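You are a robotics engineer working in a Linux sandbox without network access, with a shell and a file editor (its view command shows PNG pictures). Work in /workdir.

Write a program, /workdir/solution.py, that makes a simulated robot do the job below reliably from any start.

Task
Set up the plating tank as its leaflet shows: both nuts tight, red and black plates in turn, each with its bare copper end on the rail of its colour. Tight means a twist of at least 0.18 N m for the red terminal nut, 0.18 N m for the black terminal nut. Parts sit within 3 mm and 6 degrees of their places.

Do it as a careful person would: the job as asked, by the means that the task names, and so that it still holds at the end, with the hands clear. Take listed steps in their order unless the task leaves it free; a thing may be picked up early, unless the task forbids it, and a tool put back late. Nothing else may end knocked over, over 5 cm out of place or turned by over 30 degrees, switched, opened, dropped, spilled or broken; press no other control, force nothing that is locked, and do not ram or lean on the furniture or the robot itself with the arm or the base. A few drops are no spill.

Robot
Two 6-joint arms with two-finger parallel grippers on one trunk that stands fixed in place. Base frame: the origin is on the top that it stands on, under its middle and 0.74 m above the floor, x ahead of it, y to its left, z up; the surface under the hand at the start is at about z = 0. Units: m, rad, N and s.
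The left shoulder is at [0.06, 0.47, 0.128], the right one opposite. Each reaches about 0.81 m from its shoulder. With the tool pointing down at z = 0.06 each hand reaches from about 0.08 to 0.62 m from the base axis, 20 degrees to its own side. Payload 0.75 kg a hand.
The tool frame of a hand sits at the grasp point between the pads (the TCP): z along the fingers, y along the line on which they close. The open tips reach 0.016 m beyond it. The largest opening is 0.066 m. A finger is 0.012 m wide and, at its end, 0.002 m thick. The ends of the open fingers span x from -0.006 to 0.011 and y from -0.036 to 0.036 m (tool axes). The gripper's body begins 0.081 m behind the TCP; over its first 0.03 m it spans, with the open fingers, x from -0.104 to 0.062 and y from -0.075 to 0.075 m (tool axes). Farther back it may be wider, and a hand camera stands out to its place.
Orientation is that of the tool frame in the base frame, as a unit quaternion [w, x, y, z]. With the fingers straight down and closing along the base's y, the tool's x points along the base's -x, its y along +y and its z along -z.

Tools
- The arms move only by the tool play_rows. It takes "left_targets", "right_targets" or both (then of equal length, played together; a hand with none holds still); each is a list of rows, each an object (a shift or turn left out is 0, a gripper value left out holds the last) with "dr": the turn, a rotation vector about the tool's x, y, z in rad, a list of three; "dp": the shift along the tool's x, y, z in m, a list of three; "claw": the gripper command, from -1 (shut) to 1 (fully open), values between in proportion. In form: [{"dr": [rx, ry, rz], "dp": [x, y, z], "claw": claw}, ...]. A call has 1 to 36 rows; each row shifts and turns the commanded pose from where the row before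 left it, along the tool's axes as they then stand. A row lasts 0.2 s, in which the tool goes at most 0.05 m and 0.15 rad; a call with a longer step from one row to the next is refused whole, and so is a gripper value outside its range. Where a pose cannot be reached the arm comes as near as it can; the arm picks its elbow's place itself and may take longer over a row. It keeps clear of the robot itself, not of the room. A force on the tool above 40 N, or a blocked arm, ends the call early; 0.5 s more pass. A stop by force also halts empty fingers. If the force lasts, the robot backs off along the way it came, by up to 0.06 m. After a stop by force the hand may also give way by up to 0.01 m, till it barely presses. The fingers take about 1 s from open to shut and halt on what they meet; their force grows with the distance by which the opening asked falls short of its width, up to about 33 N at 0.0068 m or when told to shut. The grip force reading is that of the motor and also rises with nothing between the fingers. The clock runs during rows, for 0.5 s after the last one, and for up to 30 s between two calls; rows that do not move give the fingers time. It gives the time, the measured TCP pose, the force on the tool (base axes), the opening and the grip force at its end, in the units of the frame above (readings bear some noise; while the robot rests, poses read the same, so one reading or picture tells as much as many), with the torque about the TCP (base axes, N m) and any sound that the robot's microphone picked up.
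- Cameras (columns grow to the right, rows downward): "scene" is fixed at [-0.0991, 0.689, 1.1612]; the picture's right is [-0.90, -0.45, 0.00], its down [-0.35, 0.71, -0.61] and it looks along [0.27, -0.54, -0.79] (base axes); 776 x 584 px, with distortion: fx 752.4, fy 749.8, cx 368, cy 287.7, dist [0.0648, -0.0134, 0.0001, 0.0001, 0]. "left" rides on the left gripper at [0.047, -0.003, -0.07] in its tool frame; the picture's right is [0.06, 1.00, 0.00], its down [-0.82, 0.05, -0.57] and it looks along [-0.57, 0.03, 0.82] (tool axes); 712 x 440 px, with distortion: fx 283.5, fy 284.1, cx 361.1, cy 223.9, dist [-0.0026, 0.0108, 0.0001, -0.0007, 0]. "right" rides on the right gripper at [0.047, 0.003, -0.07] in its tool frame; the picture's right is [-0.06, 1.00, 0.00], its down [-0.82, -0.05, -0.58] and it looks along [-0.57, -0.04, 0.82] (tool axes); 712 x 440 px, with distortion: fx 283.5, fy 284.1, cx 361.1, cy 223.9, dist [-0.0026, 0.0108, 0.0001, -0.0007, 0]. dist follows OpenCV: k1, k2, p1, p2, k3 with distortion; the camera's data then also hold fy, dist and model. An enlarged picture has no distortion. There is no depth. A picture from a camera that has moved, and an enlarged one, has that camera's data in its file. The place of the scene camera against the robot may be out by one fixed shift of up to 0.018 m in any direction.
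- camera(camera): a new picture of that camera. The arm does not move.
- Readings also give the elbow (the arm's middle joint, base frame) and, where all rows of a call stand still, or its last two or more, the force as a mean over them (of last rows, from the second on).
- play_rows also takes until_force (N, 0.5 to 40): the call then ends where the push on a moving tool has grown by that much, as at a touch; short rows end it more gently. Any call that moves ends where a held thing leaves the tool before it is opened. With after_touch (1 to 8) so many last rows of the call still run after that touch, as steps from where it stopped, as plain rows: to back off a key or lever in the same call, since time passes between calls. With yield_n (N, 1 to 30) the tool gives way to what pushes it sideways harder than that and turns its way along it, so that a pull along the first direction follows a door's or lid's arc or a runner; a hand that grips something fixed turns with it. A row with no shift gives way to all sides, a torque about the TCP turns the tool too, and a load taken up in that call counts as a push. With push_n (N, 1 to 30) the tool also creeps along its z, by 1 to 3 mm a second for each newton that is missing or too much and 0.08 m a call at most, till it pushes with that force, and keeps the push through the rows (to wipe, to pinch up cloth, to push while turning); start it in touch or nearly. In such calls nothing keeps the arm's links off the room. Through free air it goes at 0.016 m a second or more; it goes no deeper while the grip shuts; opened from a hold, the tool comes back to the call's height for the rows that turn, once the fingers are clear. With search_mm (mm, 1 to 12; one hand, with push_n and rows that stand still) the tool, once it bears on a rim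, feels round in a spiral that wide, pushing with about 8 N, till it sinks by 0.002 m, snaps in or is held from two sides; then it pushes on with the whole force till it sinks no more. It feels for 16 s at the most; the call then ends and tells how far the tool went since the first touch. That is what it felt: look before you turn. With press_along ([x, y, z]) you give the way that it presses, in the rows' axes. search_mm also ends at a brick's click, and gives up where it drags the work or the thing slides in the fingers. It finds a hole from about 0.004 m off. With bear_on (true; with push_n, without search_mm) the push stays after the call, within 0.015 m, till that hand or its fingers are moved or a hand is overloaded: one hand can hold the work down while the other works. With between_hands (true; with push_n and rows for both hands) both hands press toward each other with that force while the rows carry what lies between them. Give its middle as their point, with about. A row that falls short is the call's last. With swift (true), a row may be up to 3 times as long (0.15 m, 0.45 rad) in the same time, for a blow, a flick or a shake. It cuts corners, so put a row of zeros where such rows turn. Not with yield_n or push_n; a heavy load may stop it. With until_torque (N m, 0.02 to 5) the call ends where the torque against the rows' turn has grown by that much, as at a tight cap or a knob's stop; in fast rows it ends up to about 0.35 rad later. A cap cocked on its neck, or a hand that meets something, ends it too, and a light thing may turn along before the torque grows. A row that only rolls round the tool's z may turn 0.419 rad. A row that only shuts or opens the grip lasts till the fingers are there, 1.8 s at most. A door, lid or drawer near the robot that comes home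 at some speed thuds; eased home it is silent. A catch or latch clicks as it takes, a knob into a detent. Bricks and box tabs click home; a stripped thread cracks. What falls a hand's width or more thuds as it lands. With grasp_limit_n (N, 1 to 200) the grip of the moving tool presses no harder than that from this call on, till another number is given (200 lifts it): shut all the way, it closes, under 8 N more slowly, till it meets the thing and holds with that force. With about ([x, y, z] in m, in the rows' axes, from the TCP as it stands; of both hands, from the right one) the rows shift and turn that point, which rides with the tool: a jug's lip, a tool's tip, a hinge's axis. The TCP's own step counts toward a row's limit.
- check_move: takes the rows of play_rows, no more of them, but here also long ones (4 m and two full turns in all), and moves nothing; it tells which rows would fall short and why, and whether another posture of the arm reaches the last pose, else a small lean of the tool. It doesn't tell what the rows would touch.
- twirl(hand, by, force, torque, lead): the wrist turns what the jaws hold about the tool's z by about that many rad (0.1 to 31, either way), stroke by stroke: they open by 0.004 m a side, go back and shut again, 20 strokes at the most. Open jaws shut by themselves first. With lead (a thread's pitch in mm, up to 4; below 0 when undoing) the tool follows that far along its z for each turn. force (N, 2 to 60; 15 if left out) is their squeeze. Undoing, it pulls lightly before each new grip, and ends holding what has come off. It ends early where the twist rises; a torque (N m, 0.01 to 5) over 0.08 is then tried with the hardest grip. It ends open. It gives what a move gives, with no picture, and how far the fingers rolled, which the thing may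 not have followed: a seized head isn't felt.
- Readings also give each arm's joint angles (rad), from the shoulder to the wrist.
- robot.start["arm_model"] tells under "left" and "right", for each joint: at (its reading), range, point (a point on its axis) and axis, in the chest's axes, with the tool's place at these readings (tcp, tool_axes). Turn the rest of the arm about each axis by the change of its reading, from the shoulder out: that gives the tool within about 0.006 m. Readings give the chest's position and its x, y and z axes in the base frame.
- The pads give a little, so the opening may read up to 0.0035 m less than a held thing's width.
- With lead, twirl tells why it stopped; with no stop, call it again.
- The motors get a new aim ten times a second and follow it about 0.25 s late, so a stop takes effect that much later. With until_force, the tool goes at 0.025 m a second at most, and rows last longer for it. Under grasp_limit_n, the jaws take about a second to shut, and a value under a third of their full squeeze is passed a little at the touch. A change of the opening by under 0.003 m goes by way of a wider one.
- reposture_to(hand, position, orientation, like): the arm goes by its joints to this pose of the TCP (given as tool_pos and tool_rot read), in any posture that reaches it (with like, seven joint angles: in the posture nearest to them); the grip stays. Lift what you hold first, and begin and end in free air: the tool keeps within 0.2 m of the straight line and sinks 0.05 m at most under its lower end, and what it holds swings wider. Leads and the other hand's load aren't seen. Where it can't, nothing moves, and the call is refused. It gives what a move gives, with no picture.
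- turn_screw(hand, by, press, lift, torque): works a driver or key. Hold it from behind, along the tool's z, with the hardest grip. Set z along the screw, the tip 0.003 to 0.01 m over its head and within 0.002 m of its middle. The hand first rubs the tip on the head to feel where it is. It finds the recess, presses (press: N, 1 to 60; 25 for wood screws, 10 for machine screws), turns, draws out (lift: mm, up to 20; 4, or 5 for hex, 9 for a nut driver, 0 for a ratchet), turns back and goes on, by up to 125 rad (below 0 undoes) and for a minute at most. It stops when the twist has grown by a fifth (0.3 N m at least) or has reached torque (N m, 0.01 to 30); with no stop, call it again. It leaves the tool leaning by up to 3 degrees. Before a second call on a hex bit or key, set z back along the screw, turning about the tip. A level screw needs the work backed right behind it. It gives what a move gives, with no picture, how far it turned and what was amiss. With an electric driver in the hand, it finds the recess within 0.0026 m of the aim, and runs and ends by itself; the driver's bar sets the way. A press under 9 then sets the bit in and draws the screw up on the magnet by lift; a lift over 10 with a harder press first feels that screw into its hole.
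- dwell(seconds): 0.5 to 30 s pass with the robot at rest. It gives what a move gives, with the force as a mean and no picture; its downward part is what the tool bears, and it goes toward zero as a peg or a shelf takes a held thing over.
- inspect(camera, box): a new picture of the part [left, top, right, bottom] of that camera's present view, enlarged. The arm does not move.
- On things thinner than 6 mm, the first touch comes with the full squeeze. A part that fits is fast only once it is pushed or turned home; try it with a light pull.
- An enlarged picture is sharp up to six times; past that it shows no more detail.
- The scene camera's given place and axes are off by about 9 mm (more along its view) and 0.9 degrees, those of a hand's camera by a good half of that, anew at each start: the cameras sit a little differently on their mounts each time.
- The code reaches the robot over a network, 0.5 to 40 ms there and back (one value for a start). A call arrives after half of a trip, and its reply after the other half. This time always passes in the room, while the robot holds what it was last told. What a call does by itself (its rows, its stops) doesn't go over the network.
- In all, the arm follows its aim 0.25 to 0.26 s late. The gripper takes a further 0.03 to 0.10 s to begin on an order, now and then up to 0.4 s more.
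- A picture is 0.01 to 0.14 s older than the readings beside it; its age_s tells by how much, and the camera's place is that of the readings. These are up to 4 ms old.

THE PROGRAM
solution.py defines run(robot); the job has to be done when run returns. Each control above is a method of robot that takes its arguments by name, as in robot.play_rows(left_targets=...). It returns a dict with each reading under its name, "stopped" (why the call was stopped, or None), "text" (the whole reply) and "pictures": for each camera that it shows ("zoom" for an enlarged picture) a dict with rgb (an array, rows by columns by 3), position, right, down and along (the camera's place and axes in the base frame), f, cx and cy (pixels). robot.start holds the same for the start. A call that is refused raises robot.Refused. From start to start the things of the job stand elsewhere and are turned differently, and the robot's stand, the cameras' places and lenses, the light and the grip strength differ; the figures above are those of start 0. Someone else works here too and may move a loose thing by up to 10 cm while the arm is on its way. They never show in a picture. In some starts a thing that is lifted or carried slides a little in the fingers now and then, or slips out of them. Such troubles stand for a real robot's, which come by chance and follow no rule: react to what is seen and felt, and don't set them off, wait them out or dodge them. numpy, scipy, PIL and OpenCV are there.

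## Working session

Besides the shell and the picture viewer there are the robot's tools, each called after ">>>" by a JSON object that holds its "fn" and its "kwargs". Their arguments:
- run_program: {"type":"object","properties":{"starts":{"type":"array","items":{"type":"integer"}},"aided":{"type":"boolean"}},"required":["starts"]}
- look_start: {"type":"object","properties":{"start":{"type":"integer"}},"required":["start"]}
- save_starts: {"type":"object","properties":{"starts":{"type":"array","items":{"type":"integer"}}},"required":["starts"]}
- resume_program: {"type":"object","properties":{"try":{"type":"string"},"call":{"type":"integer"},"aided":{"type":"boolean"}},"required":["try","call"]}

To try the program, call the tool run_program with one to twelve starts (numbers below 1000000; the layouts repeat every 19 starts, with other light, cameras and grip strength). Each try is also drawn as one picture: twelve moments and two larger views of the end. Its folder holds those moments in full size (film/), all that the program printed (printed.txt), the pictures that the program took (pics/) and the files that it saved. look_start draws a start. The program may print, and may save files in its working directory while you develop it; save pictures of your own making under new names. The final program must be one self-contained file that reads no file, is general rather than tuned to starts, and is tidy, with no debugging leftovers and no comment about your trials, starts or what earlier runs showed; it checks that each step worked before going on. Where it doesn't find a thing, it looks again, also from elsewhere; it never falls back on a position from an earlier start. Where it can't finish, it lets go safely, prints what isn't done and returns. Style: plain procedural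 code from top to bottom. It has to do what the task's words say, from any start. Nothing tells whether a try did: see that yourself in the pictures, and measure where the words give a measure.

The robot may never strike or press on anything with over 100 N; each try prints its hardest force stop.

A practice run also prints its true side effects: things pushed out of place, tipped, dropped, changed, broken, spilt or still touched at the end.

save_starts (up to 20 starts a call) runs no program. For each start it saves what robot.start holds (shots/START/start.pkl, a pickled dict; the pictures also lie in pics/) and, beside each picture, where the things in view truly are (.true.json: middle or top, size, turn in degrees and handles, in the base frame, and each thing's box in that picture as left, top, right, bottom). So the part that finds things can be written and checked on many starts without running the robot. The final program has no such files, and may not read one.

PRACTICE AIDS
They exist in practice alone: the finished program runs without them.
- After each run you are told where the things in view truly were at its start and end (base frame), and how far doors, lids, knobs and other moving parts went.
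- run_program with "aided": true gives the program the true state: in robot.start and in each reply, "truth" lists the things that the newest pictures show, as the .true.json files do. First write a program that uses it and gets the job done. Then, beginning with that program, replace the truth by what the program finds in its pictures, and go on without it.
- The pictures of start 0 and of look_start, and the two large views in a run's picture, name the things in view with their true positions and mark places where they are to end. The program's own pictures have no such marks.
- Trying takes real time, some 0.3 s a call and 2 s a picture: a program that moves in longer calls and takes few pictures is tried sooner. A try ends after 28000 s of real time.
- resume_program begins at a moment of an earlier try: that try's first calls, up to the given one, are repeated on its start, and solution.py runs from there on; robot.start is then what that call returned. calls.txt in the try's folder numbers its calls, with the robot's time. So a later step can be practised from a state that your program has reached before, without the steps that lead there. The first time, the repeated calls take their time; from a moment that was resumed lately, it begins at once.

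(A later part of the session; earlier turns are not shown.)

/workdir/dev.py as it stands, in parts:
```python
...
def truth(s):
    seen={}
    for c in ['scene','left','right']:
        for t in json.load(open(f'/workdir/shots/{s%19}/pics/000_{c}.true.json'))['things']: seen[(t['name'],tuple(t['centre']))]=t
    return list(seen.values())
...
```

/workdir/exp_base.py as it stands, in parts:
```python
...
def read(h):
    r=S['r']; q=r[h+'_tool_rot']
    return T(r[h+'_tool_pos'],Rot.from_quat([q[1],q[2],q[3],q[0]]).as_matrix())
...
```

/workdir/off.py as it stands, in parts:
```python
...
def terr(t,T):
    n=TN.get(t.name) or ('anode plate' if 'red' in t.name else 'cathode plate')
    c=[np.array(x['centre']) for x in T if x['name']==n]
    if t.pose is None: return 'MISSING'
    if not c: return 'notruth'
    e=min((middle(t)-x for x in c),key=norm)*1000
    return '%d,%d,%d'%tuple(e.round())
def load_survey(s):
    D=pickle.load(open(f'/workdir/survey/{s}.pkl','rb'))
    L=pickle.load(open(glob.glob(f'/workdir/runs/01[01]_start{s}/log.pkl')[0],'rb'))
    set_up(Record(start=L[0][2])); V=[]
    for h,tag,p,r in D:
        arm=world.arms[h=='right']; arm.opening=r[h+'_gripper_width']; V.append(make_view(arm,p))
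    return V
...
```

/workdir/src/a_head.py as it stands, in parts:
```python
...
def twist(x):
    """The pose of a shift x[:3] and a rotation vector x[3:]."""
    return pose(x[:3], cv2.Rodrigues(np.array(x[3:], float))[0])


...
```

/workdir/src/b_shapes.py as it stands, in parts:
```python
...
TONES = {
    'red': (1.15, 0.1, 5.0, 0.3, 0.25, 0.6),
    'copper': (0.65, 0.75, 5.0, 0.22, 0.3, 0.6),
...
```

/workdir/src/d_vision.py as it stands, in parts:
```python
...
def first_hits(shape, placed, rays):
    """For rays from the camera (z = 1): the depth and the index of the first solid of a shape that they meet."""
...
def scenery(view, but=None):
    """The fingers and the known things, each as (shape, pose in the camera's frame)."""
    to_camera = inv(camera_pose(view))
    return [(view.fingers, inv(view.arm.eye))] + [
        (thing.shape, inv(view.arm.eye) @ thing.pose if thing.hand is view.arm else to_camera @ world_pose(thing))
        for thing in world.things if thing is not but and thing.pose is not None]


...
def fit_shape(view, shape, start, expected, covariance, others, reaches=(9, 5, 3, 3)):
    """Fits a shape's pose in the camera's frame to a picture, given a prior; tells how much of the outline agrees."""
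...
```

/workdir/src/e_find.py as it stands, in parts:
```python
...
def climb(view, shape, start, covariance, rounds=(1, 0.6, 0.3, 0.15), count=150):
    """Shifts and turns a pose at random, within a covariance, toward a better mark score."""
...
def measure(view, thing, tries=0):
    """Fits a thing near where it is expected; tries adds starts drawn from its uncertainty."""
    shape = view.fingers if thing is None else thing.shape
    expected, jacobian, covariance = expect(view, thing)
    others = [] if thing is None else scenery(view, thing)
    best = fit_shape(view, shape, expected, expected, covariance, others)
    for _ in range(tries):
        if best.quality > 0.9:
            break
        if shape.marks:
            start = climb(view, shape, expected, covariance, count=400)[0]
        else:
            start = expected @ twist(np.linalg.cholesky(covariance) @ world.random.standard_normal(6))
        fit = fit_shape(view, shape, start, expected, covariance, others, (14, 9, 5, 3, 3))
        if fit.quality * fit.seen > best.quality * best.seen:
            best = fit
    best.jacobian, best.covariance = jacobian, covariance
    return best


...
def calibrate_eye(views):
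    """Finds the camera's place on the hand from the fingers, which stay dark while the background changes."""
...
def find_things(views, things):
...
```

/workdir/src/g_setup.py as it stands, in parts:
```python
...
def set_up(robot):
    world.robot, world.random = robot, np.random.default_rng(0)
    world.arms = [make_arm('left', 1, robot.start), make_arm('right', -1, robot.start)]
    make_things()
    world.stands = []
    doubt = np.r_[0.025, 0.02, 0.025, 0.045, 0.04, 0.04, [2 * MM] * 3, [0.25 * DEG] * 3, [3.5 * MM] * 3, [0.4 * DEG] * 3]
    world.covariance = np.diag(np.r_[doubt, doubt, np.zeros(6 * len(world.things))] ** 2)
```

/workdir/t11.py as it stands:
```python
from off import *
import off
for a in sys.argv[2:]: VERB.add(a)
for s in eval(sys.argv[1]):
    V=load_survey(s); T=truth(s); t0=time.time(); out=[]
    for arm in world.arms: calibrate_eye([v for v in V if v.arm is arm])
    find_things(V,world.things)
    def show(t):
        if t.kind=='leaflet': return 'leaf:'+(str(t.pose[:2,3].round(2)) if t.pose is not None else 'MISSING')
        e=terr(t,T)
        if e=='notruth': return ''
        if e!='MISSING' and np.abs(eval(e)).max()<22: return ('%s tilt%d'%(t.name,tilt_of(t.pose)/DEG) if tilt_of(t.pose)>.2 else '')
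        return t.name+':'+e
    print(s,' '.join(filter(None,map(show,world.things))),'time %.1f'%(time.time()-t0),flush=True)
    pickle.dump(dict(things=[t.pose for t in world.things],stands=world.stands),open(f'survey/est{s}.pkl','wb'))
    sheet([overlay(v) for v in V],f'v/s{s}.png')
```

View /workdir/v/a.png

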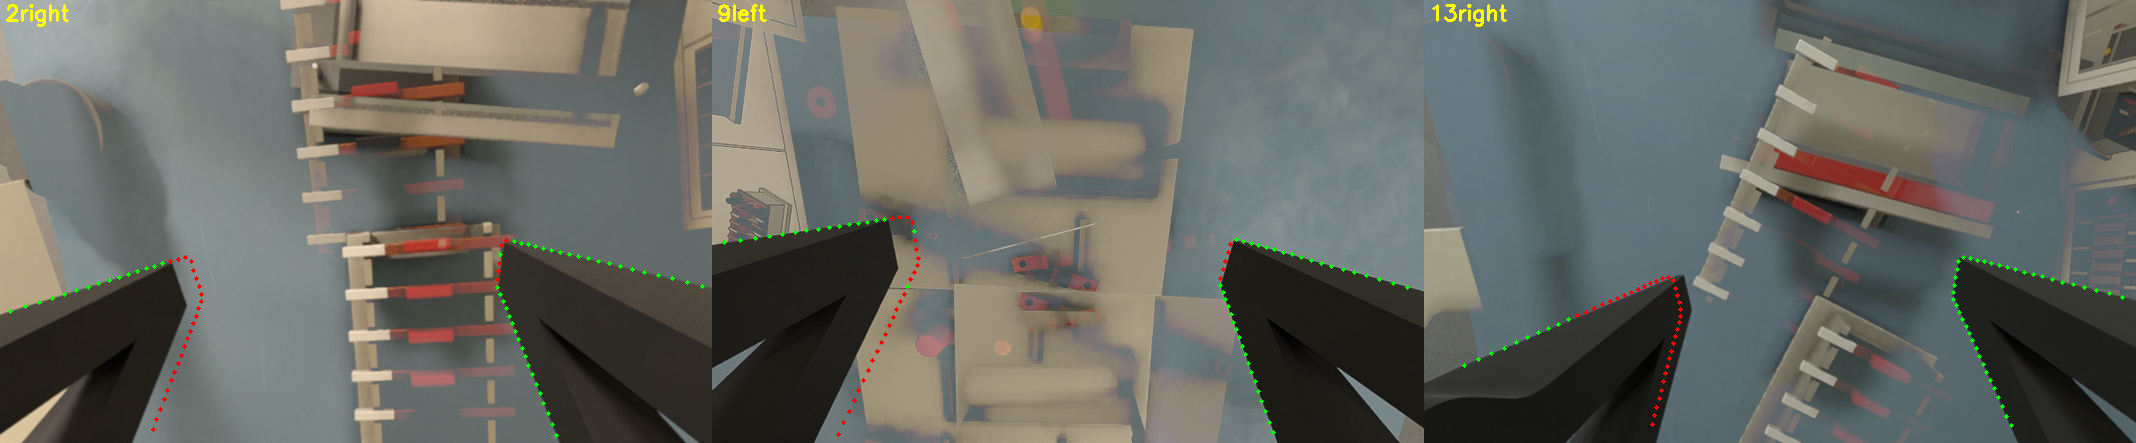

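```bash
cd /workdir; export OMP_NUM_THREADS=1 OPENBLAS_NUM_THREADS=1; python - <<'E'
p='src/e_find.py'; s=open(p).read()
s=s.replace("""        if shape.marks:
            start = climb(view, shape, expected, covariance, count=400)[0]
        else:
            start = expected @ twist(np.linalg.cholesky(covariance) @ world.random.standard_normal(6))
        fit = fit_shape(view, shape, start, expected, covariance, others, (14, 9, 5, 3, 3))
""","""        if shape.marks:
            start, reaches = climb(view, shape, expected, covariance, count=400)[0], (14, 9, 5, 3, 3)
        else:
            start = expected @ twist(np.linalg.cholesky(covariance) @ world.random.standard_normal(6))
            reaches = 60, 40, 25, 14, 9, 5, 3
        fit = fit_shape(view, shape, start, expected, covariance, others, reaches)
""")
open(p,'w').write(s)
p='src/g_setup.py'; s=open(p).read()
s=s.replace("[3.5 * MM] * 3","[4.5 * MM] * 3")
open(p,'w').write(s)
E
cat > t14.py <<'E'
from off import *
import collections
ST=collections.defaultdict(list)
for s in eval(sys.argv[1]):
    V=load_survey(s); T=truth(s)
    for arm in world.arms: calibrate_eye([v for v in V if v.arm is arm])
    find_things(V,world.things)
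    for t in world.things:
        if t.kind=='leaflet': continue
        e=terr(t,T)
        if e in('MISSING','notruth') or np.abs(eval(e)).max()>25: continue
        for v in V:
            f=measure(v,t)
            if f.quality<.7 or f.seen<t.least_seen: continue
            u0=f.uv.min(0).astype(int); u1=f.uv.max(0).astype(int); U=np.stack(np.meshgrid(np.arange(u0[0],u1[0]),np.arange(u0[1],u1[1])),-1)
            rays=np.c_[(U.reshape(-1,2)-v.centre)/v.f,np.ones(U.size//2)]; d,i=first_hits(t.shape,f.placed,rays)
            for o,M in scenery(v,t): i[first_hits(o,M,rays)[0]<d]=-1
            col=np.array([x.colour for x in t.shape.solids]+[-1])[i].reshape(U.shape[:2])
            for c in set(col.ravel())-{-1}:
                m=cv2.erode((col==c).astype('u1'),np.ones((3,3)),borderValue=0)>0; px=v.image[U[m][:,1],U[m][:,0]]
                if len(px)>15: ST[(t.kind,list(TONES)[c])].append((s,px[np.random.randint(len(px),size=60)]))
pickle.dump(dict(ST),open(sys.argv[2],'wb'))
E
python t14.py "range(0,19,2)" /tmp/a.pkl & python t14.py "range(1,19,2)" /tmp/b.pkl; wait; python - <<'E'
import pickle,numpy as np
np.set_printoptions(precision=2,suppress=True,linewidth=200)
A=pickle.load(open('/tmp/a.pkl','rb')); B=pickle.load(open('/tmp/b.pkl','rb'))
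for k in sorted(A,key=lambda k:k[::-1]):
    L=A[k]+B.get(k,[]); 
    if k[1] in('hole','steel'): continue
    l=np.log(np.array([p for s,p in L])+8); F=np.stack([l[...,0]-l[...,1],l[...,1]-l[...,2],l.max(-1)],-1); M=np.median(F,1)
    print(k,len({s for s,p in L}),'views',*[np.percentile(M[:,j],[0,50,100]) for j in range(3)],'px',*[np.percentile(F[...,j],[5,95]) for j in range(3)])
E
```

```text
('nut', 'black') 2 views [0.02 0.02 0.06] [0.08 0.09 0.09] [4.03 4.42 4.45] px [-0.06  0.08] [0.02 0.11] [3.69 4.49]
('plate', 'black') 19 views [-0.01  0.06  0.17] [0.04 0.11 0.17] [3.6  4.01 4.39] px [-0.01  0.21] [0.05 0.23] [3.64 4.36]
('rail', 'black') 18 views [-0.02  0.05  0.1 ] [0.02 0.1  0.17] [3.64 4.09 4.43] px [-0.02  0.27] [0.02 0.28] [3.47 4.39]
('tank', 'black') 14 views [-0.02  0.02  0.07] [0.02 0.08 0.16] [3.81 4.19 4.5 ] px [-0.02  0.08] [0.02 0.15] [3.78 4.52]
('sparger', 'blue') 10 views [-0.49 -0.31 -0.23] [-0.51 -0.4  -0.34] [4.38 4.8  5.23] px [-0.49 -0.15] [-0.51 -0.26] [4.34 5.2 ]
('plate', 'copper') 19 views [0.46 0.54 0.59] [0.5  0.6  0.72] [4.09 4.96 5.32] px [0.42 0.6 ] [0.42 0.72] [4.47 5.26]
('rail', 'copper') 18 views [0.3  0.53 0.58] [0.36 0.56 0.69] [4.33 4.88 5.56] px [0.4  0.61] [0.39 0.69] [4.43 5.46]
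('probe', 'green') 19 views [-0.82 -0.7  -0.56] [0.44 0.52 0.61] [4.44 4.72 5.2 ] px [-0.87 -0.44] [0.43 0.62] [4.38 5.08]
('sparger', 'grey') 13 views [-0.01  0.04  0.07] [0.05 0.09 0.12] [4.5  4.82 4.98] px [-0.01  0.08] [0.05 0.16] [4.25 5.09]
('tank', 'grey') 16 views [-0.03  0.02  0.07] [0.02 0.07 0.16] [4.48 4.8  5.02] px [-0.03  0.07] [0.02 0.14] [4.39 5.04]
('probe', 'orange') 18 views [0.52 0.66 0.71] [0.89 0.97 1.16] [5.11 5.33 5.57] px [0.55 0.7 ] [0.68 1.16] [5.05 5.57]
('nut', 'red') 18 views [0.75 1.07 1.14] [0.06 0.2  0.26] [4.79 5.16 5.45] px [0.74 1.19] [0.05 0.27] [4.45 5.38]
('plate', 'red') 19 views [0.8  1.   1.14] [0.1  0.19 0.34] [4.23 5.1  5.36] px [0.73 1.13] [0.11 0.31] [4.39 5.33]
('rail', 'red') 15 views [0.84 1.05 1.18] [0.11 0.17 0.27] [4.93 5.19 5.55] px [0.82 1.23] [0.1  0.33] [4.7  5.44]
('tank', 'red') 16 views [0.85 1.01 1.12] [0.11 0.17 0.28] [4.87 5.17 5.42] px [0.77 1.13] [0.09 0.28] [4.88 5.4 ]
('plate', 'white') 19 views [-0.    0.05  0.09] [0.05 0.11 0.17] [4.32 5.36 5.57] px [0.   0.09] [0.05 0.15] [4.94 5.55]
('tank', 'white') 16 views [-0.    0.05  0.08] [0.06 0.12 0.17] [4.84 5.19 5.47] px [-0.01  0.09] [0.06 0.18] [4.65 5.44]
('probe', 'yellow') 19 views [0.08 0.21 0.25] [1.3  1.42 1.82] [5.12 5.35 5.57] px [0.13 0.25] [0.99 1.81] [5.02 5.57]
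```

```bash
cd /workdir; export OMP_NUM_THREADS=1 OPENBLAS_NUM_THREADS=1; python - <<'E'
p='src/b_shapes.py'; s=open(p).read()
a=s.index("    'red': (1.15"); b=s.index("    'steel'")
s=s[:a]+"""    'red': (1.0, 0.19, 5.05, 0.2, 0.14, 0.5),
    'copper': (0.53, 0.58, 4.95, 0.13, 0.17, 0.55),
    'orange': (0.65, 0.97, 5.3, 0.13, 0.25, 0.4),
    'yellow': (0.2, 1.45, 5.3, 0.12, 0.4, 0.4),
    'green': (-0.68, 0.52, 4.75, 0.22, 0.14, 0.45),
    'blue': (-0.34, -0.42, 4.8, 0.15, 0.1, 0.45),
    'black': (0.05, 0.1, 3.85, 0.13, 0.11, 0.45),
    'grey': (0.03, 0.08, 4.65, 0.08, 0.08, 0.33),
    'white': (0.05, 0.12, 5.35, 0.08, 0.11, 0.33),
"""+s[b:]
open(p,'w').write(s)
E
python t11.py "range(0,19,2)" > /tmp/a.txt 2>&1 & python t11.py "range(1,19,2)" > /tmp/b.txt 2>&1; wait; cat /tmp/a.txt /tmp/b.txt | sort -n
```

```text
                           ~~~~~~~~~~~~~^^^^^^^^^^^^^^^^^^^^^^^^^^^^^^^^
    for arm in world.arms: calibrate_eye([v for v in V if v.arm is arm])
    raise Trouble(f'the {view.arm.name} camera does not show its fingers')
  File "/workdir/src/e_find.py", line 55, in calibrate_eye
  File "/workdir/t11.py", line 6, in <module>
0 leaf:[0.37 0.35] red nut tilt49 black nut:18,-429,6 time 9.3
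Traceback (most recent call last):
off.Trouble: the left camera does not show its fingers
1 leaf:[0.34 0.4 ] red nut tilt46 black nut:-161,-579,2 time 9.1
3 leaf:[0.19 0.4 ] black plate 2:MISSING black plate 3:MISSING sparger:MISSING red rail:MISSING red nut tilt42 black nut:311,-261,3 time 11.2
5 leaf:[0.29 0.56] red nut tilt46 black nut:135,-207,2 time 12.6
7 leaf:MISSING black rail:-7,26,3 red nut tilt45 black nut tilt50 time 8.5
9 tank:-17,33,0 leaf:MISSING black nut:349,-316,3 time 14.9
11 leaf:[0.15 0.23] probe:MISSING thermometer:MISSING red nut tilt51 black nut tilt41 time 10.4
13 leaf:MISSING red nut tilt42 black nut tilt48 time 12.5
15 leaf:MISSING red plate 4:MISSING red nut:-12,-22,2 black nut:56,-176,5 time 11.6
17 leaf:[ 0.31 -0.4 ] red nut tilt47 black nut:58,-308,-2 time 20.7
```

```bash
cd /workdir; export OMP_NUM_THREADS=1 OPENBLAS_NUM_THREADS=1; python t11.py "[3]" cand | grep -v "red plate\|tank\|heater\|thermo\| probe" | cut -c1-150 | tail -42
```

```text
cand sparger 0.193 0.207 0.17 0.343 [ 0.32  -0.061  0.008]
cand sparger 0.182 0.146 0.144 1.827 [ 0.325 -0.122  0.008]
cand sparger 0.181 0.289 0.321 0.716 [ 0.456 -0.012  0.008]
cand sparger 0.179 0.282 0.276 3.083 [0.409 0.148 0.008]
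cand sparger 0.173 0.116 0.113 0.283 [ 0.367 -0.166  0.008]
cand sparger 0.17 0.107 0.11 0.286 [0.327 0.035 0.008]
cand sparger 0.163 0.271 0.216 1.045 [ 0.484 -0.127  0.008]
cand sparger 0.154 0.121 0.142 1.105 [0.334 0.101 0.008]
cand sparger 0.153 0.169 0.125 1.467 [ 0.348 -0.003  0.008]
cand sparger 0.149 0.179 0.211 0.712 [0.362 0.133 0.008]
cand sparger 0.147 0.183 0.116 1.731 [ 0.428 -0.028  0.008]
cand red rail 0.246 0.165 0.081 0.206 [0.285 0.356 0.008]
cand red rail 0.208 0.499 0.339 1.304 [0.302 0.356 0.008]
cand red rail 0.164 0.413 0.292 1.118 [0.326 0.356 0.008]
cand red rail 0.159 0.416 0.299 1.315 [0.328 0.353 0.008]
cand red rail 0.151 0.361 0.217 1.438 [0.309 0.356 0.008]
cand red rail 0.129 0.313 0.17 0.918 [0.312 0.352 0.008]
cand red rail 0.12 0.188 0.077 0.167 [ 0.468 -0.161  0.008]
cand red rail 0.107 0.32 0.273 0.796 [0.352 0.353 0.008]
cand red rail 0.096 0.289 0.199 0.947 [0.336 0.352 0.008]
cand red rail 0.095 0.196 0.1 2.124 [ 0.468 -0.146  0.008]
cand red rail 0.089 0.095 0.041 0.424 [ 0.445 -0.156  0.008]
cand red rail 0.078 0.152 0.07 0.41 [0.485 0.057 0.008]
cand red rail 0.076 0.171 0.121 1.484 [ 0.472 -0.097  0.008]
cand red rail 0.075 0.142 0.101 1.023 [ 0.471 -0.096  0.008]
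cand black rail 0.982 0.933 0.76 1.797 [0.308 0.389 0.008]
cand red nut 1.0 1.0 0.098 1.258 [0.33  0.096 0.006]
cand black nut 0.826 0.479 0.04 0.246 [0.292 0.389 0.006]
cand black nut 0.779 0.537 0.045 0.444 [0.245 0.397 0.006]
cand black nut 0.763 0.505 0.041 0.213 [0.244 0.39  0.006]
cand black nut 0.763 0.607 0.059 0.05 [ 0.447 -0.15   0.006]
cand black nut 0.76 0.545 0.037 0.239 [0.364 0.393 0.015]
cand black nut 0.757 0.366 0.036 0.229 [0.329 0.375 0.015]
cand black nut 0.747 0.207 0.013 0.048 [0.241 0.396 0.006]
cand black nut 0.746 0.544 0.063 3.801 [ 0.155 -0.383  0.015]
cand black nut 0.746 0.317 0.035 0.116 [ 0.423 -0.157  0.006]
cand black nut 0.745 0.537 0.047 0.174 [0.29  0.396 0.006]
cand black nut 0.743 0.401 0.045 0.161 [ 0.456 -0.047  0.006]
cand black nut 0.742 0.356 0.036 0.085 [0.266 0.4   0.006]
cand black nut 0.74 0.564 0.033 0.136 [0.32  0.395 0.015]
cand black nut 0.738 0.364 0.025 0.123 [0.244 0.398 0.006]
3 leaf:[0.19 0.4 ] black plate 2:MISSING black plate 3:MISSING sparger:MISSING red rail:MISSING red nut tilt42 black nut:311,-261,3 time 19.4
```

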